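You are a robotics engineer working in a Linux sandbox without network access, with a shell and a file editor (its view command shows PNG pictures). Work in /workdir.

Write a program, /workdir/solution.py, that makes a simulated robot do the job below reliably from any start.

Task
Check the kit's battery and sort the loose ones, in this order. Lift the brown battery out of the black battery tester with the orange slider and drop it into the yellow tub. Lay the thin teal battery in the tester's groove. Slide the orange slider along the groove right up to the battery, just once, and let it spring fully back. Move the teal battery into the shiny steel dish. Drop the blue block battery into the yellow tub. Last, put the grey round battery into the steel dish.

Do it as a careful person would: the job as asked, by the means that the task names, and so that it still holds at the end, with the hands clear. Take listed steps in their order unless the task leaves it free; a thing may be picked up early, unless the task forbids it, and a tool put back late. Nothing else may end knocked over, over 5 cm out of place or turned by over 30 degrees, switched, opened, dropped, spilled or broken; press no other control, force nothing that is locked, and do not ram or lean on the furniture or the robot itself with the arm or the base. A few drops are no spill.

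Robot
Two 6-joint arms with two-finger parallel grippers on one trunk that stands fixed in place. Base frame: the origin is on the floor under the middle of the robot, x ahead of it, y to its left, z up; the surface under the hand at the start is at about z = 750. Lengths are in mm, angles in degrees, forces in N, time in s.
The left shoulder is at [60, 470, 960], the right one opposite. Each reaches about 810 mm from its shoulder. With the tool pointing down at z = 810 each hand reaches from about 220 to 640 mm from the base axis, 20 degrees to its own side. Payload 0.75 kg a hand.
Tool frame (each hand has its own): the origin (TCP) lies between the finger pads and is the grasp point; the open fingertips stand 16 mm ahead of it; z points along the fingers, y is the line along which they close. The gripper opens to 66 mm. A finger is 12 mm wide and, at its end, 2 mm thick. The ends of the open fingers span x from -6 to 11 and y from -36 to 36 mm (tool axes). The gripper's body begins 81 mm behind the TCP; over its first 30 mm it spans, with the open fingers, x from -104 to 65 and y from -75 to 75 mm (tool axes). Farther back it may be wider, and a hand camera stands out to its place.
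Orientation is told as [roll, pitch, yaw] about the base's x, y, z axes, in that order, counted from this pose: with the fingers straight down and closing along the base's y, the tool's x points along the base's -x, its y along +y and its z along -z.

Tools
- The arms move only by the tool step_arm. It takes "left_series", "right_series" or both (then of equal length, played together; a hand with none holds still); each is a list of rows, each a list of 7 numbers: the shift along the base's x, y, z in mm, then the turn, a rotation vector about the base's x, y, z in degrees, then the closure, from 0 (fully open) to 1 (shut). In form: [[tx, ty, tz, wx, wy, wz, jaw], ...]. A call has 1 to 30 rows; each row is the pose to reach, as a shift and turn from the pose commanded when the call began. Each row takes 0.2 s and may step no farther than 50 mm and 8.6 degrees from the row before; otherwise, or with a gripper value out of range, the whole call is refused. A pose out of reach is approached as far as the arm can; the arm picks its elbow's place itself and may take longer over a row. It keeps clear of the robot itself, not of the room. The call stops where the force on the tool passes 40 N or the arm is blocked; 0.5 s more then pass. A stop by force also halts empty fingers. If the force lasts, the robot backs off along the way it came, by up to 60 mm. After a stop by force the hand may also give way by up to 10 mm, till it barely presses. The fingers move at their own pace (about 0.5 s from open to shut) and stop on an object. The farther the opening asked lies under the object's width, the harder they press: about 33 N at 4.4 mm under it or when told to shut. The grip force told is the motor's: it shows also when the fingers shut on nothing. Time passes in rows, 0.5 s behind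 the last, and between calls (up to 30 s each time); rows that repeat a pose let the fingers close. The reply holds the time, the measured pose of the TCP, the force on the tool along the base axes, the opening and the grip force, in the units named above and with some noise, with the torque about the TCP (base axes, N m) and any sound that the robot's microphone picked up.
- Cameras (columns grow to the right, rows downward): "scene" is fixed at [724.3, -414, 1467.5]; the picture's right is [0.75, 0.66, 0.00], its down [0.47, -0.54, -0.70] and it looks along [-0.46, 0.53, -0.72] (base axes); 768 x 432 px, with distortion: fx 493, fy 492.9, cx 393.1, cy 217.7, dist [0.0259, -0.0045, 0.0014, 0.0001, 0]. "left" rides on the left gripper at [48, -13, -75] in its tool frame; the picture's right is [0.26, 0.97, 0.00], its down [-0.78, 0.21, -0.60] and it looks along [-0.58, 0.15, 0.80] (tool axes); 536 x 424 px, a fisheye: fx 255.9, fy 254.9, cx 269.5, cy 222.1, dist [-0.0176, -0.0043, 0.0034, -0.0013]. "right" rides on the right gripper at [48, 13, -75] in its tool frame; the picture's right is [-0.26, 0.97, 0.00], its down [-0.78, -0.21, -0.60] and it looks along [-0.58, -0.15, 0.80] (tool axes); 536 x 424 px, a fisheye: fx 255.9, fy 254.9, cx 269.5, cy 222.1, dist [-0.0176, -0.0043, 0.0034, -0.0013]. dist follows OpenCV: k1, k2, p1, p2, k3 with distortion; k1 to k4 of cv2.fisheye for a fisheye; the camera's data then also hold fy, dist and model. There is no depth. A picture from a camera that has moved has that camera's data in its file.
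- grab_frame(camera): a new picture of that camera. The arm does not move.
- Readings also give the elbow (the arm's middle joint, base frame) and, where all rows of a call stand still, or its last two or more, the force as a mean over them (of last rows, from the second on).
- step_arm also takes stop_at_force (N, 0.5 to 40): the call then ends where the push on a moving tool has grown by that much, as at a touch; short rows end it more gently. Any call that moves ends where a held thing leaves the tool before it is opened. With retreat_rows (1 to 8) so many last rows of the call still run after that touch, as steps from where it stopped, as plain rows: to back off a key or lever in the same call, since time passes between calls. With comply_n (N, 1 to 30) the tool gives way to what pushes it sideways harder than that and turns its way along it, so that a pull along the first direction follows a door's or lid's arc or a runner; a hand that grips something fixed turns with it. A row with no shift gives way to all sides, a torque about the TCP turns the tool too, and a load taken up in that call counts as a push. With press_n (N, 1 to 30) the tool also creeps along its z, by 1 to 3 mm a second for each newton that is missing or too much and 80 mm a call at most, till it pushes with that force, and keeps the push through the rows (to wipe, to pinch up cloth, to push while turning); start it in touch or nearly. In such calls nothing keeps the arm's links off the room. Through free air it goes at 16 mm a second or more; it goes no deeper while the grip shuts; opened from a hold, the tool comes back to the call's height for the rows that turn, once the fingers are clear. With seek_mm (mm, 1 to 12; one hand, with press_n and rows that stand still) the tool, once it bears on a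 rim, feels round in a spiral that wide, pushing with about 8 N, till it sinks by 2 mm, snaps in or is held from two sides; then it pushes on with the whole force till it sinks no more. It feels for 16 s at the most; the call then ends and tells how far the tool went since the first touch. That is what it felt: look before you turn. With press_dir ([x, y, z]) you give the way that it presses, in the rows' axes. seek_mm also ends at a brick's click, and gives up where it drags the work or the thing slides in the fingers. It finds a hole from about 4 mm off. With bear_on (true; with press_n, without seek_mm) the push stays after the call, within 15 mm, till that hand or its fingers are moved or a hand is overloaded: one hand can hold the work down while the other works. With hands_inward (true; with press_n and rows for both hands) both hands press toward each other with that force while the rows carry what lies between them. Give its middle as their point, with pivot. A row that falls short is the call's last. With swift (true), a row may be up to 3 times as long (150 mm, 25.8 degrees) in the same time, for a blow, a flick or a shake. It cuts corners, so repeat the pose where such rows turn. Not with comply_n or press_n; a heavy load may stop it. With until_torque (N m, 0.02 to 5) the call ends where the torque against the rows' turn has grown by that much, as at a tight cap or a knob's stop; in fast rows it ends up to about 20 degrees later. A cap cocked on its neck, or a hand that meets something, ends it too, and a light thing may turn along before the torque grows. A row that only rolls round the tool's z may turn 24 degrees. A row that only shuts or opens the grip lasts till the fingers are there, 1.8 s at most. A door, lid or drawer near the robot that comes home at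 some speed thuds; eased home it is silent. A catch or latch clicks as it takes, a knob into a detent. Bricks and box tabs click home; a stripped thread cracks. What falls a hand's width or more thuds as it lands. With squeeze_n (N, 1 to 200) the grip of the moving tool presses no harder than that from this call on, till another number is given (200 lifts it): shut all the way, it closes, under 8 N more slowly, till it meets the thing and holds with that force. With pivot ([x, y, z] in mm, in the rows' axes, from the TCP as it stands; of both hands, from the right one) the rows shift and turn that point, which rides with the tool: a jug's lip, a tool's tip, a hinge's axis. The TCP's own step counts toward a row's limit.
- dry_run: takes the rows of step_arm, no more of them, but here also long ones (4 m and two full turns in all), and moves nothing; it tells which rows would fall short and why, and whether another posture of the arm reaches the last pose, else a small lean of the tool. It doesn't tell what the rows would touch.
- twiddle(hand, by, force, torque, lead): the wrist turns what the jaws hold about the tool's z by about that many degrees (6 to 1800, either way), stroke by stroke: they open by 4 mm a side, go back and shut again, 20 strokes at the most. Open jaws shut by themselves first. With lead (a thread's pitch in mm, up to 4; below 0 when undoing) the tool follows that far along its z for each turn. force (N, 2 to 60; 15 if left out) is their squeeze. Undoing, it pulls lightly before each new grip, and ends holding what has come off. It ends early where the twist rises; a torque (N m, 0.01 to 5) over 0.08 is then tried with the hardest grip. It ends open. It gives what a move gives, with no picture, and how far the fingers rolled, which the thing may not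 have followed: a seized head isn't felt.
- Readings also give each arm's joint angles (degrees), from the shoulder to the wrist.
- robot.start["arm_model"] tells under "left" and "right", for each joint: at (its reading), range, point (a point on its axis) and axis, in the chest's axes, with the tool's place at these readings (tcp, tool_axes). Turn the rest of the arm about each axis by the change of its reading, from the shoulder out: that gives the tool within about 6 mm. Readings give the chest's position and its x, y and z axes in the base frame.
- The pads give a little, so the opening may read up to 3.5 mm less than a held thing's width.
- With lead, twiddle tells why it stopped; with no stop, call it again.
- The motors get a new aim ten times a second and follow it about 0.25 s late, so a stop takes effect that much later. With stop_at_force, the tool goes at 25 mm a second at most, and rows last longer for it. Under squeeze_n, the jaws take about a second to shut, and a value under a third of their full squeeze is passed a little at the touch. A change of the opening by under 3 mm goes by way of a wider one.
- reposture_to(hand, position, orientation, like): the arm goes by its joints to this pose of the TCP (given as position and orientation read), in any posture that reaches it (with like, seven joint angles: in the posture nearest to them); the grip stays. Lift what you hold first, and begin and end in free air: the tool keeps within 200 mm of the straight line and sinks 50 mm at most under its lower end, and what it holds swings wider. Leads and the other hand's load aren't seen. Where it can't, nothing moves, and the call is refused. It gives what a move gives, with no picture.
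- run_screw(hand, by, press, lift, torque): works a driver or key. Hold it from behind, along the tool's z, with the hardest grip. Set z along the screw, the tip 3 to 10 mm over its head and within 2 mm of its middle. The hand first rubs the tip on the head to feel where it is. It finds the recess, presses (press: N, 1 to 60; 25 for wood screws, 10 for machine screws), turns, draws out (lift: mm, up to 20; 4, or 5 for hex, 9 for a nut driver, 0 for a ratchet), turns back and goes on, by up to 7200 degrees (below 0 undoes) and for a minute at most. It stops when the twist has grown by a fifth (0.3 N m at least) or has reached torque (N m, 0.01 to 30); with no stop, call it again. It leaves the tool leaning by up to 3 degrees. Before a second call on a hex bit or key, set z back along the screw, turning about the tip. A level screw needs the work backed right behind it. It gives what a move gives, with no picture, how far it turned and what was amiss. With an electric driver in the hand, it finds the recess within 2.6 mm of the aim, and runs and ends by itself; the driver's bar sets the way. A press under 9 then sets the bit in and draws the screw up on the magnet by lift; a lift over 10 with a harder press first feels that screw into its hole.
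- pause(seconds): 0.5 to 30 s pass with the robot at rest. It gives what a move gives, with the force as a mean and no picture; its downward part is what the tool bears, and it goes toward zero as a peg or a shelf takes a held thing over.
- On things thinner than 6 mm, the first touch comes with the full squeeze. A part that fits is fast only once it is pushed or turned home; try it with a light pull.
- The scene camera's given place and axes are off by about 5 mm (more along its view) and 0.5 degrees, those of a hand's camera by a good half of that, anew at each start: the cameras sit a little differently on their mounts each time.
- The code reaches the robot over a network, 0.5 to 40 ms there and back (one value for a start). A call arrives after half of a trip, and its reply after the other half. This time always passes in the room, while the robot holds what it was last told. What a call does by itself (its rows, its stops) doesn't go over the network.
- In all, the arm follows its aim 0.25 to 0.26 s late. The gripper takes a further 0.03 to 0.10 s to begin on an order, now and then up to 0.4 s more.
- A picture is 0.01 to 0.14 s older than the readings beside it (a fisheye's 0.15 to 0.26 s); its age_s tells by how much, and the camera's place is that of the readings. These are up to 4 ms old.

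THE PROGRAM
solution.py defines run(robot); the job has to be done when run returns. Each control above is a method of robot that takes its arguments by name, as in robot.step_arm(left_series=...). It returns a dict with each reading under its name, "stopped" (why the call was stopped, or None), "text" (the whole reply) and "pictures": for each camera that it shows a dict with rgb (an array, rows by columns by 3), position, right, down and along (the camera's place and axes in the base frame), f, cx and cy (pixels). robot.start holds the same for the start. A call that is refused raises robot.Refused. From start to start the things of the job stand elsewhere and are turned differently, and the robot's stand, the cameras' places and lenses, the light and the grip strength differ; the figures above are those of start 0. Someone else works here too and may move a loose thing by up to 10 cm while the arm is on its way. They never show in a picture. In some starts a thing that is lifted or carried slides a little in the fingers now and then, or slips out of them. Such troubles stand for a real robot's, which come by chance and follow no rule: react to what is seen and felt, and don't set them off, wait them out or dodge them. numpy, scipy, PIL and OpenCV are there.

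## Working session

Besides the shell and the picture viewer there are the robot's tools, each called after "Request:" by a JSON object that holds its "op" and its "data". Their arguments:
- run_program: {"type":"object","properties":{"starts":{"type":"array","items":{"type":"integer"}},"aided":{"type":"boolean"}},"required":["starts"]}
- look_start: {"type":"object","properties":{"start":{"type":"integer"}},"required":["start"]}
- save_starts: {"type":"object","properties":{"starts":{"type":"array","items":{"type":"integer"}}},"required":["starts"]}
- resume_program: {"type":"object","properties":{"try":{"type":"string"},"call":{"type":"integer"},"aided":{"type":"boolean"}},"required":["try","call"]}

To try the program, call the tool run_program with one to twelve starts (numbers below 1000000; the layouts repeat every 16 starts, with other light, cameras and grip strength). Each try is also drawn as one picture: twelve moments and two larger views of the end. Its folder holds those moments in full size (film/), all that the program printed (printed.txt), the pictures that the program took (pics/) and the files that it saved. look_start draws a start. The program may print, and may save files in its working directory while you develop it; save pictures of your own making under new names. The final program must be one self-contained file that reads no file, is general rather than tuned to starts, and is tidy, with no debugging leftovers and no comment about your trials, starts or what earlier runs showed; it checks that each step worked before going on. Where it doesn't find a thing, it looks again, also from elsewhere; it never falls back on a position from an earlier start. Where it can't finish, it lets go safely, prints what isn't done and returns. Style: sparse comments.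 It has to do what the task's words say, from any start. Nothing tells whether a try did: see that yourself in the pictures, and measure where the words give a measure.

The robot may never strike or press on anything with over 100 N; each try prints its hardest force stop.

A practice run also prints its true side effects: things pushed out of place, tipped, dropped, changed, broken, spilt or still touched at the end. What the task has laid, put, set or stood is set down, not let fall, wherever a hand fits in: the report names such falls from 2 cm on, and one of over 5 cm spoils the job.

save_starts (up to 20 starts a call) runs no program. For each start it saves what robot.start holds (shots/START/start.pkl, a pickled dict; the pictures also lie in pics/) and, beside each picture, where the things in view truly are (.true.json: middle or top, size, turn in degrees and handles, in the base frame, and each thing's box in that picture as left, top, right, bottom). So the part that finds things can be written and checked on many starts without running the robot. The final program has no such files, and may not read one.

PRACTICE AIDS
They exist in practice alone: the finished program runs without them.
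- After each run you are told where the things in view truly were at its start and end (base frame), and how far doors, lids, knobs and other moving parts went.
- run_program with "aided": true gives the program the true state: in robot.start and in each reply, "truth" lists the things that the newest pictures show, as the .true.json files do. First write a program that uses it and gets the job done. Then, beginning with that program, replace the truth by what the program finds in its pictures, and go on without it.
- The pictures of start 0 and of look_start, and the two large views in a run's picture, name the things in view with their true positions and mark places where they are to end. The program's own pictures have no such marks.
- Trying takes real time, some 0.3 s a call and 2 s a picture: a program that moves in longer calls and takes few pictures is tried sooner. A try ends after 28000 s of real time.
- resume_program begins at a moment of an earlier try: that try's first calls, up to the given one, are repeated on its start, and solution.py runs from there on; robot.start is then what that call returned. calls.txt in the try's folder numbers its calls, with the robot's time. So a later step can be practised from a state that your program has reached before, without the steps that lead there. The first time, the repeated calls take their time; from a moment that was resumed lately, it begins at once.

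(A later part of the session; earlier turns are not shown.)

View /tmp/a.png

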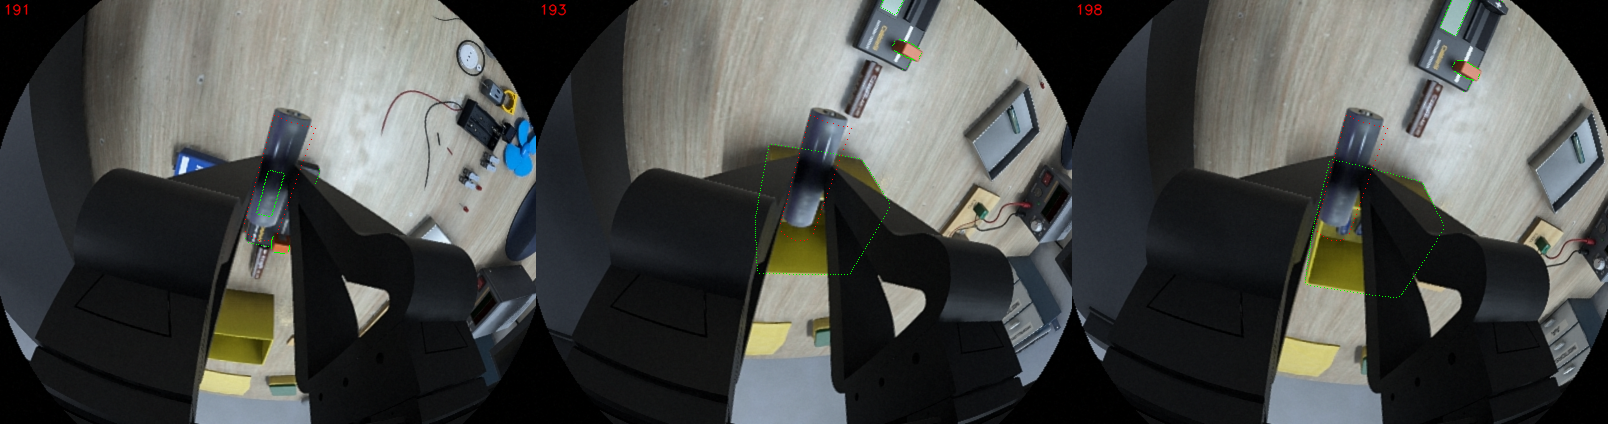

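```bash
cd /workdir && ls && ls src dev && wc -l src/*.py && cat dev/build.sh && cat src/d_arm.py
```

```text
dev
pics
runs
shots
solution.py
src
start0
dev:
blk.py
brief.py
build.sh
ceval.py
cheat.py
common.py
ed.py
fing.py
groove.py
harness.py
held.py
hints.py
holder.py
hue.py
lit.py
load.py
moves.py
neg.py
scene_test.py
show.py
stand.py
sweep.py
t1.py
t2.py
t3.py
t4.py
t5.py
t6.py
t7.py
t8.py
tfit.py
veval.py
vw.py

src:
a_geometry.py
b_shapes.py
c_vision.py
d_arm.py
e_bench.py
f_job.py
  172 src/a_geometry.py
  177 src/b_shapes.py
  290 src/c_vision.py
  244 src/d_arm.py
  237 src/e_bench.py
  324 src/f_job.py
 1444 total
#!/bin/sh
cd /workdir
cat src/*.py > solution.py
[ "$1" = final ] || cat dev/harness.py >> solution.py
python3 -c "import ast;ast.parse(open('solution.py').read())" && wc -l solution.py
# --------------------------------------------------------------------- arm

def eased(rows):
    share = np.linspace(0, 1, int(rows) + 2)[1:]
    return share * share * (3 - 2 * share)


def in_hand(tool, thing):
    """The thing as a load, in the tool's frame; a cell's turn about its axis is left out."""
    pose = inverse(tool) @ thing.pose
    if isinstance(thing.shape, Cell):
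        pose[:3, 1] = unit(np.cross(-UP, pose[:3, 0]))
        pose[:3, 2] = np.cross(pose[:3, 0], pose[:3, 1])
    return Thing(thing.shape, pose)


class Arm:
    """A chain of six joints with a gripper and a camera.

    angles are as read; offsets are what has to be added to get the true ones.
    """
    hinges = np.eye(3)[[2, 1, 1, 2, 1, 2]]
    limits = np.array([(-130, -30, 30, -80, 18, -165), (130, 77, 155, 80, 120, 165)])
    backlash = np.array([0.13, 1.2, 0.42, 0.22, 0.25, 0.17])

    def __init__(self, robot, side):
        self.robot, self.side = robot, side
        model = robot.start['arm_model'][side]
        points = np.array([model['point'][k] for k in (1, 3, 5)] + [model['tcp']], float)
        self.shoulder = points[0] + robot.start['chest position']
        self.links = np.linalg.norm(np.diff(points, axis=0), axis=1)
        self.offsets, self.lead = np.zeros(6), np.zeros(6)
        self.closure, self.load, self.calibrated = 0.0, None, False
        self.read(robot.start)
        self.mount = inverse(self.pose) @ camera_pose(robot.start['pictures'][side])

    def read(self, reply):
        pose = frame(reply[self.side + '_position'])
        pose[:3, :3] = Rotation.from_euler('xyz', reply[self.side + '_orientation'], degrees=True).as_matrix()
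        self.angles = self.solve(pose @ FINGERS_DOWN)
        self.opening = reply[self.side + '_gripper_width']
        self.lift_force = reply[self.side + '_ft_force'][2]
        self.clicked = 'click' in str(reply.get('heard'))

    @property
    def pose(self):
        return self.forward(self.angles + self.offsets)

    def forward(self, angles):
        upper, fore, hand = self.links
        pose = frame(self.shoulder)
        for hinge, angle, length in zip(self.hinges, angles, (0, upper, fore, 0, 0, hand)):
            pose = pose @ frame(turn=angle * hinge) @ shift(z=length)
        return pose

    def solve(self, pose):
        upper, fore, hand = self.links
        x, y, z = pose[:3, 3] - hand * pose[:3, 2] - self.shoulder
        bend = math.acos(min(1, (x * x + y * y + z * z - upper ** 2 - fore ** 2) / (2 * upper * fore)))
        lift = math.atan2(math.hypot(x, y), z) - math.atan2(fore * math.sin(bend), upper + fore * math.cos(bend))
        swing = math.atan2(y, x)
        wrist = spin(y=-math.degrees(lift + bend)) @ spin(z=-math.degrees(swing)) @ pose
        return np.degrees([swing, lift, bend, math.atan2(wrist[1, 2], wrist[0, 2]),
                           math.acos(np.clip(wrist[2, 2], -1, 1)), math.atan2(wrist[2, 1], -wrist[2, 0])])

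    def effort(self, pose):
        """How awkward a pose of the tool is; infinite if it is out of reach."""
        angles = self.solve(pose) - self.offsets
        if np.any(angles < self.limits[0]) or np.any(angles > self.limits[1]):
            return np.inf
        straight = np.maximum(0, (50, 35) - angles[[2, 4]]) / (16, 10)
        return 16 * (1 + pose[2, 2]) + straight @ straight + (angles[5] / 150) ** 2

    def stance(self, point, lean=0, side=0, turn=0):
        """A pose of the tool at a point, its tips leaning away from the shoulder."""
        x, y, _ = point - self.shoulder
        return (frame(point, (0, 0, np.degrees(np.arctan2(y, x)))) @ spin(y=-lean) @ spin(x=side)
                @ spin(z=turn) @ FINGERS_DOWN)

    def vantage(self, point, distance, lean=0, side=0, turn=0):
        """A pose within reach from which the camera sees the point."""
        for farther in range(0, 400, 50):
            for more in range(0, 41 - lean, 5):
                pose = self.lifted(self.stance(point, lean + more, side, turn) @ shift(-15, 0, -distance - farther))
                if np.isfinite(self.effort(pose)) and self.solve(pose)[2] > 42:
                    return pose
        return None

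    def above(self, goal, height):
        """A pose over the goal, leaning so that the big joints need not reverse on the way down."""
        outward = unit((goal[:3, 3] - self.shoulder) * (1, 1, 0))
        return moved(goal, height * np.r_[UP, 0.086 * np.cross(outward, UP) + 0.06 * outward])

    def high_above(self, goal):
        return self.lifted(self.above(goal, self.lifted(goal)[2, 3] - goal[2, 3]))

    def lifted(self, pose):
        """The pose, raised till the hand and its load pass over all that stands on the bench.

        It is drawn in where the elbow would come near to straight.
        """
        bodies = [Fingers.hull] + ([apply(self.load.pose, self.load.shape.body)] if self.load else [])
        lowest = min(apply(pose, body)[:, 2].min() for body in bodies)
        pose = shift(z=max(0, BENCH + TRAVEL_HEIGHT - lowest)) @ pose
        x, y, z = pose[:3, 3] - self.links[2] * pose[:3, 2] - self.shoulder
        reach = np.sqrt(max(1, (0.95 * self.links[:2].sum()) ** 2 - z * z))
        inward = min(0, reach / np.hypot(x, y) - 1)
        return shift(inward * x, inward * y) @ pose

    def send(self, rows):
        reply = self.robot.step_arm(**{self.side + '_series': [[*map(float, row), self.closure] for row in rows]})
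        self.read(reply)
        if self.load and self.opening < 3.5:
            self.load = None
            raise Slipped
        return not reply['stopped']

    def follow(self, path, pressing=False):
        """Leads the joints along a path, each as far ahead as its friction holds it back."""
        path = [angles - self.offsets for angles in path]
        while path:
            at, command = self.angles, self.angles + self.lead
            origin, rows = self.forward(command), [np.zeros(6)]
            while path and len(rows) < 24 and np.linalg.norm(rows[-1][3:]) < 130:
                angles = path.pop(0)
                driven = np.abs(angles - at) > (0.03, 0.04, 0.05, 0.1, 0.1, 0.15)
                command = np.where(driven, angles + np.sign(angles - at) * self.backlash, command)
                at = np.where(driven, angles, at)
                row = difference(self.forward(command), origin)
                parts = int(np.max(np.linalg.norm((row - rows[-1]).reshape(2, 3), axis=1) / (48, 8.3))) + 1
                rows += list(np.linspace(rows[-1], row, parts + 1)[1:])
            finished = self.send((rows[1:] + rows[-1:])[:30])
            self.lead = command - (self.angles if pressing and finished else at)
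            if not finished:
                return

    def distance_to(self, goal):
        return distance(goal, self.pose)

    def aim(self, goal, pace=12, pressing=False):
        start = self.pose
        step = difference(goal, start)
        rows = max(np.linalg.norm(step[:3]) / pace, np.linalg.norm(step[3:]) / 4)
        self.follow([self.solve(moved(start, share * step)) for share in eased(rows)], pressing)

    def glide(self, goal, tolerance):
        for _ in range(3):
            if self.distance_to(goal) > tolerance:
                self.aim(goal, 14)

    def rise(self):
        if self.lifted(self.pose)[2, 3] > self.pose[2, 3] + 50:
            self.aim(shift(z=25) @ self.pose, 5)
        self.glide(self.lifted(self.pose), 12)

    def travel(self, goal, tolerance=14):
        """Goes up, across and down."""
        high = self.lifted(goal)
        if gap(goal, self.pose) > 15 or np.linalg.norm(difference(goal, self.pose)[3:]) > 10:
            for pace in (28, 14, 8):
                self.rise()
                start, end = self.angles + self.offsets, self.solve(high)
                rows = max(np.linalg.norm((high - self.pose)[:3, 3]), 5.5 * np.abs(end - start).max()) / pace
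                self.follow([self.solve(self.lifted(self.forward(start + share * (end - start))))
                             for share in eased(rows)])
                if self.distance_to(high) < 35:
                    break
            else:
                raise Trouble(f'the {self.side} arm is blocked')
        self.glide(goal, tolerance)

    def give(self, newtons):
        """How far below a surface the command has to lie for the soft arm to press that hard."""
        return newtons * (np.hypot(*(self.pose[:2, 3] - self.shoulder[:2])) / 640) ** 2

    def touch_down(self, goal):
        """Lowers the hand till it rests on something; tells how far above the goal that is."""
        self.aim(self.above(goal, 14), 6)
        free, step = self.lift_force, self.give(6)
        for depth in np.arange(step - 1, 10, step):
            self.aim(self.above(goal, -depth), 3, pressing=True)
            height = self.pose[2, 3] - goal[2, 3]
            if self.lift_force > free + 4 or height + depth > 2.5:
                break
        return height

    def push(self, way, opening=None):
        """Shifts the command as it stands, so that a push that has built up lasts."""
        command = self.solve(shift(*way) @ self.forward(self.angles + self.lead))
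        if opening is not None:
            self.closure = 1 - opening / Fingers.widest
        self.send(np.outer(eased(np.linalg.norm(way) / 2.5), np.r_[way, 0, 0, 0]))
        self.lead = command - self.angles

    def grip(self, opening):
        closure = float(np.clip(1 - opening / Fingers.widest, 0, 1))
        if closure != self.closure:
            self.closure = closure
            self.send(np.zeros((3, 6)))

    def look(self):
        picture = self.robot.grab_frame(camera=self.side)['pictures'][self.side]
        view = View(picture, self.pose @ self.mount)
        for body in Fingers(self.opening).bodies:
            view.hide(apply(self.pose, body), 3 if self.calibrated else 10)
        if self.load:
            self.sight_load(view)
            view.hide(apply(self.pose @ self.load.pose, self.load.shape.body), 5)
        return view

    def sight_load(self, view):
        """Sees how far a cell has slid along between the fingers."""
        shape, pose = self.load.shape, self.pose @ self.load.pose
        if isinstance(shape, Cell):
            stayed, slid = (view.settle(shape, pose, (reach, 1.5, 3), (0.5, 0.25, 1), by_colour=False,
                                        penalty=lambda steps: np.abs(steps) @ (0.003, 0.008, 0.002))
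                            for reach in (1, 14))
            if slid.score > stayed.score + 0.06:
                self.load.pose = self.load.pose @ shift(x=(inverse(pose) @ slid.pose)[0, 3])

    def sight_fingers(self, view):
        """The camera's mount as the open fingers show it."""
        fit = View(view.lens, self.mount).refine(Fingers(Fingers.widest), np.eye(4),
                                                 (5, 5, 5, 0.1, 0.1, 0.1), (20, 20, 12, 6, 3, 2))
        return fit.score, inverse(fit.pose) @ self.mount

    def fit_offsets(self, sights, guess):
        """Finds the offsets under which all sights show one tester that stands level on the bench."""
        def tester(x):
            return frame((x[6], x[7], BENCH + TESTER.rest), (0, 0, x[8]))

        def misses(x):
            seen = [difference(self.forward(angles + x[:6]) @ self.mount @ sight, tester(x)) for angles, sight in sights]
            return np.r_[np.ravel(np.array(seen) / (0.8, 0.8, 0.8, 0.5, 0.5, 0.3)),
                         x[:6] / 2, (x[6:8] - guess[:2, 3]) / 12]

        angles, sight = sights[-1]
        last = self.forward(angles + self.offsets) @ self.mount @ sight
        fit = least_squares(misses, np.r_[self.offsets, last[:2, 3], heading(last)])
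        if np.abs(fit.fun[:6 * len(sights)]).max() < 4:
            self.offsets, self.calibrated = fit.x[:6], True
        return tester(fit.x)
```

```bash
cd /workdir && cat src/e_bench.py
```

```text
# ------------------------------------------------------------------- bench

def cheapest(options, extra):
    """Of the pairs (cost, option), the one that costs least once the extra is added."""
    best = (np.inf, None)
    for cost, option in sorted(options, key=lambda pair: pair[0]):
        if cost >= best[0]:
            break
        total = cost + extra(option)
        if total < best[0]:
            best = (total, option)
    return best


def approach_gap(shape, in_groove):
    """How wide the fingers stand before they take a thing; in the groove they land on its ridges."""
    return shape.size[1] + 4.5 if in_groove else release_gap(shape, False)


def release_gap(shape, in_groove):
    """How wide the fingers open to let go; in the groove they must not pinch its outer sides."""
    return 28 if in_groove else shape.size[1] + (8 if isinstance(shape, Cell) else 14)


class Bench:
    """What is known about the things on the bench, and where a hand fits among them."""

    def __init__(self, arms):
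        self.arms, self.things, self.failed, self.view = arms, {}, [], None

    def holder(self, point):
        """The name of the tub, dish or tester that a point lies over, if any."""
        return next((name for name in HOLDERS if name in self.things and self.things[name].covers(point)), None)

    def floor_under(self, point):
        holder = self.things.get(self.holder(point))
        return holder.place[2] + holder.shape.floor if holder else BENCH

    def contents(self, holder):
        return [name for name, thing in self.things.items() if name not in HOLDERS and self.holder(thing.place) == holder]

    def holds(self, target, name):
        thing, holder = self.things[name], self.things[target]
        if target == 'tester':
            x, y, _ = holder.local(thing.place)
            askew = abs(wrap(heading(thing.pose) - heading(holder.pose), 180))
            return abs(x) + thing.shape.size[0] / 2 < TESTER.room + 3 and abs(y) < 3 and askew < 6
        return bool(holder.covers(apply(thing.pose, thing.shape.body), -2.5).all())

    def note(self, name, thing):
        """Notes where a thing is now; what it holds has moved along."""
        old = self.things.get(name, thing)
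        turn = heading(old.pose) + wrap(heading(thing.pose) - heading(old.pose), thing.shape.period)
        pose = frame(thing.place, (0, 0, turn))
        for other in self.contents(name):
            self.things[other].pose = pose @ inverse(old.pose) @ self.things[other].pose
        self.things[name] = Thing(thing.shape, pose, thing.score)
        return True

    def plausible(self, name, guess):
        """Only near to where a thing was is it sought fallen over or at the edge of the hands' reach."""
        if name in self.things and gap(self.things[name].pose, guess.pose) < 200:
            return True
        return guess.shape is SHAPES[name][0] and np.hypot(*guess.place[:2]) < EASY_REACH

    def spot(self, name, near, reach):
        """Looks for a thing in the newest view, near a point, and notes where it is."""
        loose, found = name not in HOLDERS, []
        for shape, floor in itertools.product(SHAPES[name], [BENCH] + [BENCH + TESTER.rest] * loose):
            for guess in self.view.candidates(shape, near, reach, floor)[:3]:
                if guess.score > 0.15 and self.plausible(name, guess) and (not loose or self.may_lie(guess, floor)):
                    found.append(self.view.fit(guess))
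                    found[-1].score *= ramp(self.view.shows(found[-1]), 0.3, 0.85) if loose else 1
        best = max(found, key=by_score, default=None)
        if best and best.score > best.shape.least:
            return self.note(name, best)
        if name not in self.things or not isinstance(SHAPES[name][0], Cell):
            return False
        return any(holder in self.things and gap(self.things[holder].pose, self.things[name].pose) < 100 and look(name)
                   for holder, look in (('dish', self.spot_in_dish), ('tester', self.spot_in_groove)))

    def may_lie(self, guess, floor):
        holder = self.holder(guess.place)
        gleaming = holder and guess.shape.colour == 'grey'
        return holder != 'tub' and not gleaming and (holder == 'tester') == (floor > BENCH)

    def spot_in_groove(self, name):
        shape = SHAPES[name][0]
        if shape.colour == 'grey' or not self.track('tester'):
            return False
        fit = self.view.settle(shape, self.things['tester'].pose @ shift(z=shape.rest), (8, 1, 0), (1, 0.5, 1),
                               lambda steps: 0.02 * np.maximum(0, np.abs(steps[:, 0]) + shape.half - TESTER.room))
        return fit.score > max(0.6 * shape.least, 0.7 * self.view.settle(shape, fit.pose).score) and self.note(name, fit)

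    def spot_in_dish(self, name):
        """Goes by the outline alone, as the dish's gleam drowns colours."""
        if not self.track('dish'):
            return False
        shape, dish = SHAPES[name][0], self.things['dish']
        others = [self.things[other] for other in self.contents('dish') if other != name]
        axis = np.outer(np.linspace(-1, 1, 5), (shape.half, 0, 0))

        def settle(start, *search):
            def penalty(steps):
                points = stepped(start, steps, axis)
                free = dish.covers(points, 3).all(1) & dish.covers(points[:, 1:-1], shape.rest).all(1)
                for other in others:
                    free &= box_distance(other.local(points), *other.shape.solids[0]).min(1) > shape.rest - 3
                return 1.0 - free
            return self.view.settle(shape, start, *search, penalty=penalty, by_colour=False)

        starts = [dish.pose @ frame((0, 0, DISH.floor + shape.rest), (0, 0, turn)) for turn in range(0, 180, 30)]
        best = max((settle(settle(start, (35, 50, 12), (7, 1, 6)).pose) for start in starts), key=by_score)
        return best.score > 0.5 and self.note(name, best)

    def track(self, name):
        """Checks in the newest view that a thing is still where it was, and notes that more exactly."""
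        thing = self.things[name]
        shape, floor = thing.shape, BENCH if name in HOLDERS else self.floor_under(thing.place)
        known = frame((*thing.place[:2], floor + shape.rest), (0, 0, heading(thing.pose)))
        if isinstance(shape, Cell):
            if self.holds('tester', name):
                return self.spot_in_groove(name)
            fit = self.view.settle(shape, known)
            return fit.score > 0.8 * shape.least and self.note(name, fit)
        guess = self.view.match(shape, known[:3, 3], 12, [heading(known)])
        fit = max((self.view.refine(shape, pose, shape.leeway) for pose in (known, guess.pose)), key=by_score)
        return guess.score > 0.12 and fit.score > shape.crisp and self.note(name, fit)

    def update(self, name):
        """Follows a thing in the newest view, also if someone has moved it or its holder."""
        holder = self.holder(self.things[name].place)
        if name not in HOLDERS and holder:
            self.update(holder)
        return self.track(name) or self.spot(name, self.things[name].place, 130)

    def crowding(self, points, floor, but):
        """The cost of passing near other things with these points."""
        room = np.inf
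        for name, thing in self.things.items():
            if name != but and np.hypot(*(thing.place - points[0])[:2]) < 220:
                local = thing.local(points)
                room = min([room] + [box_distance(local, low, high).min() for low, high in thing.shape.solids
                                     if thing.place[2] + high[2] > floor + 2])
        return np.inf if room < 1.5 else (max(0, 9 - room) / 3) ** 2

    def hand_crowding(self, tool, opening, floor, but):
        """The cost of a hand's nearness to things, to the robot's stand and to poses that have failed."""
        points = apply(tool, np.vstack([Fingers(opening).skin, Fingers.palm]))
        to_stand = box_distance(points, *STAND).min()
        if to_stand < 0 or points[-len(Fingers.palm):, 2].min() < BENCH + 35:
            return np.inf
        repeats = sum(distance(tool, pose) < 12 for pose in self.failed)
        return self.crowding(points, floor, but) + 3 * ramp(to_stand, 30, 0) + 4 * repeats

    def litter(self, points, seen):
        """The share of these points at which the newest view shows something besides the bench."""
        pixels = self.view.project(points)[None]
        return float(np.mean(pick_out(self.view.clutter, pixels) * pick_out(seen, pixels)))

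    def grasps(self, arm, name, leans):
        """For each lean along the thing, the best (cost, pose of the tool) to take it with."""
        thing = self.things[name]
        in_groove, on_bench = self.holds('tester', name), self.holder(thing.place) is None
        shape, opening = thing.shape, approach_gap(thing.shape, in_groove)
        floor = thing.place[2] - shape.rest + TESTER.ridge * in_groove
        tips = np.array([(x, s * (opening / 2 + 2.9), 16.5) for x in (-2.2, 7.4) for s in (-1, 1)])
        landing = np.array([(x, s * (opening / 2 + y), 12) for x in range(-9, 16, 2)
                            for y in range(-1, 12, 2) for s in (-1, 1)])
        seen = self.view.seen * ~self.view.cover(apply(thing.pose, shape.body), 3)
        offsets = (0, -5, 5, -10, 10) if isinstance(shape, Cell) else (0,)

        def extra(pose):
            spots = np.c_[apply(pose, landing)[:, :2], np.full(len(landing), floor + 4)]
            return self.hand_crowding(pose, opening, floor, name) + 60 * on_bench * self.litter(spots, seen)

        for lean in leans:
            options = []
            for turn, offset, roll in itertools.product((0, 180), offsets, (0, -7, 7, -14, 14)):
                pose = (thing.pose @ shift(x=offset) @ spin(z=turn) @ spin(x=roll) @ spin(y=lean)
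                        @ FINGERS_DOWN @ shift(*(7.5 * UP - Fingers.tip)))
                pose = pose @ shift(z=max(0, floor - apply(pose, tips)[:, 2].min()) / pose[2, 2])
                turning = abs(arm.solve(pose)[5] - arm.angles[5]) / 180
                options.append((arm.effort(pose) + (offset / 8) ** 2 + (roll / 9) ** 2 + turning, pose))
            yield cheapest(options, extra)

    def resting_places(self, shape, target):
        """(cost, pose) of the ways in which a thing may lie at its target."""
        if target == 'tester':
            for x, turn in itertools.product((0, -3, 3), (0, 180)):
                yield abs(x) / 6, self.things[target].pose @ frame((x, 0, shape.rest + TESTER.ridge - 1), (0, 0, turn))
        elif target == 'dish':
            dish = self.things[target]
            for x, y, turn in itertools.product(range(-30, 31, 10), range(-20, 21, 10), range(0, 360, 30)):
                pose = frame((x, y, DISH.floor + shape.rest), (0, 0, turn))
                if np.all(np.abs(apply(pose, shape.body)[:, :2]) < DISH.size[:2] / 2 - 8):
                    in_the_way = ramp(abs(pose[:2, 1] @ (x, y)), 18, 0)
                    yield 2 * in_the_way, dish.pose @ pose
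        else:
            patch = np.array([(x, y, 0) for x in range(-40, 41, 8) for y in range(-40, 41, 8)])
            for x, y in itertools.product(range(260, 560, 20), range(-240, 241, 20)):
                spots = patch + (x, y, BENCH + 2)
                cost = self.crowding(spots, BENCH, None) + 60 * self.litter(spots, self.view.seen)
                if target == 'relay':
                    cost += max(np.linalg.norm(arm.shoulder[:2] - (x, y)) / 600 for arm in self.arms) ** 12
                if np.isfinite(cost):
                    for turn in (90, 270):
                        yield cost, frame((x, y, BENCH + shape.rest), (0, 0, turn))

    def set_down(self, arm, name, load, target):
        """The best (cost, pose of the tool) to let go of a load at."""
        options = []
        if target == 'tub':
            tub = self.things[target]
            for depth, lean, turn in itertools.product((20, 5, -10, -25), range(0, 51, 10), range(-90, 91, 30)):
                point = tub.place + (TUB.size[2] / 2 - depth) * UP
                pose = arm.stance(point, lean, 0, turn) @ shift(*-load.place)
                options.append((arm.effort(pose) + (20 - depth) / 15, pose))
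        else:
            rolls = (0, -10, 10, -20, 20, -28, 28) if isinstance(load.shape, Cell) else (0,)
            for (cost, rest), roll in itertools.product(self.resting_places(load.shape, target), rolls):
                pose = rest @ spin(x=roll) @ inverse(load.pose)
                options.append((arm.effort(pose) + cost + (roll / (5 if target == 'tester' else 14)) ** 2, pose))
        floor = BENCH + TESTER.rest * (target == 'tester')

        def extra(pose):
            turning = abs(arm.solve(pose)[5] - arm.angles[5]) / 180
            return (self.hand_crowding(pose, release_gap(load.shape, target == 'tester'), floor, name) + turning
                    + self.crowding(apply(pose @ load.pose, load.shape.skin), floor, name))

        return cheapest(options, extra)

    def plan_put(self, arm, name, load, goals):
        """The best (cost, goal) among goals that are given with their surcharges."""
        return cheapest(goals, lambda goal: self.set_down(arm, name, load, goal)[0])
```

```bash
cd /workdir && cat src/f_job.py
```

```text
# --------------------------------------------------------------------- job

class Job(Bench):
    def __init__(self, robot):
        super().__init__([Arm(robot, side) for side in ('left', 'right')])
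        self.robot, self.arm = robot, self.arms[0]

    def park(self, arm):
        rest = arm.stance(arm.shoulder + (240, 0, 70))
        if arm.distance_to(rest) > 40:
            arm.travel(rest, 30)

    def use(self, arm):
        for other in self.arms:
            if other is not arm:
                self.park(other)
        self.arm = arm

    def look_from(self, pose):
        self.arm.travel(pose)
        if not self.arm.load:
            self.arm.grip(Fingers.widest)
        self.view = self.arm.look()

    def look_at(self, point, *how):
        vantage = self.arm.vantage(point, *how)
        if vantage is not None:
            self.look_from(vantage)
        return vantage is not None

    def hints(self, name, picture):
        view, tried = View(picture, camera_pose(picture)), []
        hints = [hint for shape in SHAPES[name] for hint in view.candidates(shape, np.mean(WORK_AREA, 1), 490)
                 if self.plausible(name, hint)]
        for hint in sorted(hints, key=by_score, reverse=True):
            if len(tried) < 3 and hint.score > 0.12 and all(gap(hint.pose, pose) > 70 for pose in tried):
                tried.append(hint.pose)
                yield hint.place

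    def likely_places(self, name):
        """Where the thing was, then what the fixed camera suggests, then all over the bench."""
        if name in self.things:
            yield self.things[name].place
        else:
            yield from itertools.islice(self.hints(name, self.robot.start['pictures']['scene']), 1)
        for arm in self.arms:
            self.park(arm)
        yield from self.hints(name, self.robot.grab_frame(camera='scene')['pictures']['scene'])
        for y, x in itertools.product((70, -70, 210, -210, 350, -350, 470), (420, 560, 280)):
            yield np.array([x, y, BENCH])

    def search(self, name, arm=None):
        """Looks from place to place till the thing is seen, and once more if part of it is hidden."""
        for place in self.likely_places(name):
            self.use(arm or min(self.arms, key=lambda other: np.linalg.norm(place - other.shoulder)
                                - 150 * (other is self.arm)))
            for again in (False, True):
                if not (self.look_at(place, 110, 10 * again) and self.spot(name, place, 130)):
                    break
                if again or self.view.shows(self.things[name]) > 0.9:
                    return True
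                place = self.things[name].place
        return False

    def find(self, name, arm=None):
        if not self.search(name, arm):
            raise Trouble(f'the {name} cannot be found')

    def calibrate(self, arm):
        """Learns the camera's mount from the fingers, and the joints' offsets from views of the tester."""
        for _ in range(3):
            self.find('tester', arm)
            known, sights, mounts = self.things['tester'].pose, [], []
            for lean, side, turn in ((30, 0, 0), (5, -15, -35), (5, 15, 35), (0, 0, 0)):
                if not self.look_at(self.things['tester'].place, 90, lean, side, turn):
                    continue
                mounts.append(arm.sight_fingers(self.view))
                if self.spot('tester', self.things['tester'].place, 60):
                    fit = self.view.refine(TESTER, self.things['tester'].pose, (10, 10, 12, 5, 5, 6), (9, 6, 4, 2, 2))
                    if fit.score > 0.8:
                        sights.append((arm.angles, inverse(self.view.pose) @ fit.pose))
            places = [mount[:3, 3] for score, mount in mounts if score > 0.8]
            if places and len(sights) >= 3:
                arm.mount[:3, 3] = np.median(places, 0)
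                self.things['tester'].pose = arm.fit_offsets(sights, known)
                if arm.calibrated:
                    return
        raise Trouble(f'the {arm.side} hand cannot be calibrated')

    def hover(self, name, plan):
        """Brings a hand over the pose that the plan gives, till a fresh look bears the plan out."""
        arm, pose = plan()
        for _ in range(8):
            self.use(arm)
            self.look_from(arm.high_above(pose))
            if name in SHAPES and not self.update(name):
                self.find(name)
            for other, thing in list(self.things.items()):
                if other != name and gap(thing.pose, pose) < 110 and self.view.shows(thing) > 0.6:
                    self.update(other)
            planned_arm, planned_pose = arm, pose
            arm, pose = plan()
            if arm is planned_arm and distance(pose, planned_pose) < 35:
                self.use(arm)
                arm.travel(arm.high_above(pose))
                return pose
        raise Trouble(f'the hand does not come to rest over the {name}')

    def close_in(self, name, pose):
        """Sinks to just above a pose that goes with a thing, and corrects it by a last look."""
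        arm = self.arm

        def held():
            return arm.load.pose if arm.load else np.eye(4)

        relative = inverse(self.things[name].pose) @ pose @ held()
        for _ in range(3):
            arm.aim(arm.above(pose, 55))
            arm.aim(arm.above(pose, 32), 8)
            self.view = arm.look()
            if not self.track(name):
                break
            pose = self.things[name].pose @ relative @ inverse(held())
            if gap(pose, arm.pose) < (10 if name == 'tub' else 4):
                return pose
        self.failed.append(pose)
        arm.rise()
        return None

    def plan_pick(self, name, goals):
        """The arm and grasp that also serve for putting the thing down."""
        thing = self.things[name]
        options = [(cost + 1.5 * (arm is not self.arm), (arm, pose)) for arm in self.arms
                   for cost, pose in self.grasps(arm, name, (0, -10, 10, -20, 20, -28, 28))]
        _, plan = cheapest(options, lambda plan: self.plan_put(plan[0], name, in_hand(plan[1], thing), goals)[0])
        if plan is None:
            raise Trouble(f'no hand can take the {name}')
        return plan

    def pick(self, name, goals):
        pose = self.hover(name, lambda: self.plan_pick(name, goals))
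        arm, shape = self.arm, self.things[name].shape
        in_groove = self.holds('tester', name)
        arm.grip(approach_gap(shape, in_groove))
        pose = self.close_in(name, pose)
        if pose is None:
            return False
        if shape.rest > 10:
            arm.aim(pose, 6)
        landed = arm.distance_to(pose) < 8 if shape.rest > 10 else arm.touch_down(pose) < 5
        if landed:
            arm.grip(0)
        if landed and -4 < arm.opening - shape.size[1] < 2.5:
            arm.load = in_hand(pose, self.things.pop(name))
        else:
            self.failed.append(pose)
            arm.grip(release_gap(shape, in_groove))
        arm.rise()
        return arm.load is not None

    def put(self, name, goals):
        """Takes the load to the best of the goals and lets go there."""
        arm = self.arm

        def plan():
            _, pose = self.set_down(arm, name, arm.load, goal)
            if pose is None:
                raise Trouble(f'there is no room for the {name}')
            return arm, pose

        for _ in range(5):
            self.view = arm.look()
            goal = self.plan_put(arm, name, arm.load, goals)[1] or 'bench'
            pose = self.hover(goal, plan)
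            if goal in HOLDERS:
                pose = self.close_in(goal, pose)
            if pose is None:
                continue
            if goal == 'tub':
                arm.aim(pose, 8)
            if arm.distance_to(pose) < 14 if goal == 'tub' else arm.touch_down(pose) < 7:
                break
            self.failed.append(pose)
            arm.rise()
        else:
            raise Trouble(f'the {name} cannot be set down')
        load, arm.load = arm.load, None
        self.things[name] = Thing(load.shape, level(arm.pose @ load.pose))
        arm.grip(release_gap(load.shape, goal == 'tester'))

    def has_arrived(self, name, target):
        """Looks where a thing that has left the hand has come to rest."""
        self.arm.rise()
        self.look_from(self.arm.pose)
        left_at = self.things[name]
        if gap(left_at.pose, self.things[target].pose) < 110 and not self.update(target):
            self.find(target)
        over_tub = target == 'tub' and self.things['tub'].covers(left_at.place, 12)
        if self.spot(name, left_at.place, 130) or not over_tub and self.search(name):
            return self.holds(target, name)
        if target != 'tub' or gap(left_at.pose, self.things['tub'].pose) > 100:
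            raise Trouble(f'the {name} cannot be found')
        del self.things[name]
        return True

    def bring(self, name, target):
        """Takes a thing to its target; where one hand does not reach both ends, by way of the bench."""
        if name not in self.things:
            self.find(name)
        detour = 6
        for _ in range(10):
            goals = [(0, target), (detour, 'relay')]
            try:
                if not self.pick(name, goals):
                    continue
                self.put(name, goals)
                detour += 10
            except Slipped:
                self.things[name] = Thing(SHAPES[name][0], frame(np.r_[self.arm.pose[:2, 3], BENCH]))
            if self.has_arrived(name, target):
                return
        raise Trouble(f'the {name} does not get to the {target}')

    def prepare(self):
        for arm in self.arms:
            self.calibrate(arm)
        brown = SHAPES['brown battery'][0]
        self.things['brown battery'] = Thing(brown, self.things['tester'].pose @ shift(z=brown.rest))
        for name in ('tub', 'dish', 'block battery'):
            self.find(name)

    def plan_push(self):
        """The arm, and the pose in which its fingers take the slider by its sides."""
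        knob, options = self.things['tester'].pose @ shift(*TESTER.knob.mean(0)), []
        for arm, turn, lean in itertools.product(self.arms, (0, 180), range(-20, 21, 10)):
            poses = [knob @ shift(x=x) @ spin(y=lean) @ spin(z=turn) @ FINGERS_DOWN @ shift(*-Fingers.tip)
                     for x in (0, 25)]
            options.append((max(map(arm.effort, poses)) + 1.5 * (arm is not self.arm), (arm, poses[0])))
        _, plan = cheapest(options, lambda plan: self.hand_crowding(plan[1], 30, BENCH, 'tester'))
        if plan is None:
            raise Trouble('no hand can take the slider')
        return plan

    def take_slider(self):
        for _ in range(4):
            pose = self.hover('tester', self.plan_push)
            self.arm.grip(30)
            pose = self.close_in('tester', pose)
            if pose is not None:
                self.arm.aim(self.arm.above(pose, 14), 6)
                self.arm.aim(pose, 4)
                if self.arm.distance_to(pose) < 5:
                    self.arm.grip(0)
                    if 12 < self.arm.opening < 18:
                        return
                    self.arm.grip(30)
                self.arm.rise()
        raise Trouble('the slider cannot be taken')

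    def hand_on_tester(self):
        """How far along the groove the hand stands."""
        self.view = self.arm.look()
        self.track('tester')
        return self.things['tester'].local(self.arm.pose[:3, 3])[0]

    def slider_offset(self):
        """How far the slider stands from its rest."""
        rest = self.things['tester'].pose @ shift(*TESTER.knob.mean(0))
        guess = self.view.match(KNOB, rest[:3, 3], 14, [heading(rest)])
        return (inverse(rest) @ guess.pose)[0, 3]

    def push_slider(self):
        """One stroke, bearing down so that the loose tester stays put; then the spring takes over."""
        self.take_slider()
        arm, way = self.arm, self.things['tester'].pose[:3, 0]
        start, travel, clicked, down = self.hand_on_tester(), 0.0, False, 0.0
        for newtons in (14, 4, 4):
            down += arm.give(newtons)
            arm.push(-arm.give(newtons) * UP)
            arm.push((TESTER.travel + 10 - travel) * way)
            clicked |= arm.clicked
            travel = self.hand_on_tester() - start
            # Once the slider has clicked and come back, more would be a second push.
            if travel > TESTER.travel - 1.5 or clicked and travel < TESTER.click:
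                break
        arm.push(down * UP, opening=30)
        arm.rise()
        self.look_from(arm.pose)
        if not clicked and travel < TESTER.click:
            raise Trouble('the slider does not reach the battery')
        if not self.update('tester'):
            self.find('tester')
        if self.slider_offset() > 4:
            raise Trouble('the slider has not sprung back')

    def withdraw(self):
        """Sets down what a hand may still hold, and takes both hands away."""
        for arm in sorted(self.arms, key=lambda arm: arm.load is None):
            with suppress(Trouble, Slipped, self.robot.Refused):
                if arm.load:
                    self.use(arm)
                    self.put(next(name for name in SHAPES if arm.load.shape in SHAPES[name]), [(0, 'bench')])
            with suppress(Trouble, Slipped, self.robot.Refused):
                self.park(arm)


def run(robot):
    job = Job(robot)
    steps = [
        ('find the tester, the tub and the dish', job.prepare),
        ('drop the brown battery into the tub', lambda: job.bring('brown battery', 'tub')),
        ('lay the teal battery in the groove', lambda: job.bring('teal battery', 'tester')),
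        ('push the slider up to the battery', job.push_slider),
        ('move the teal battery into the dish', lambda: job.bring('teal battery', 'dish')),
        ('drop the block battery into the tub', lambda: job.bring('block battery', 'tub')),
        ('put the grey battery into the dish', lambda: job.bring('grey battery', 'dish')),
    ]
    try:
        while steps:
            steps[0][1]()
            steps.pop(0)
    except (Trouble, robot.Refused) as reason:
        print(f'Stopped: {reason}. Not done: ' + '; '.join(text for text, _ in steps) + '.')
    job.withdraw()
```

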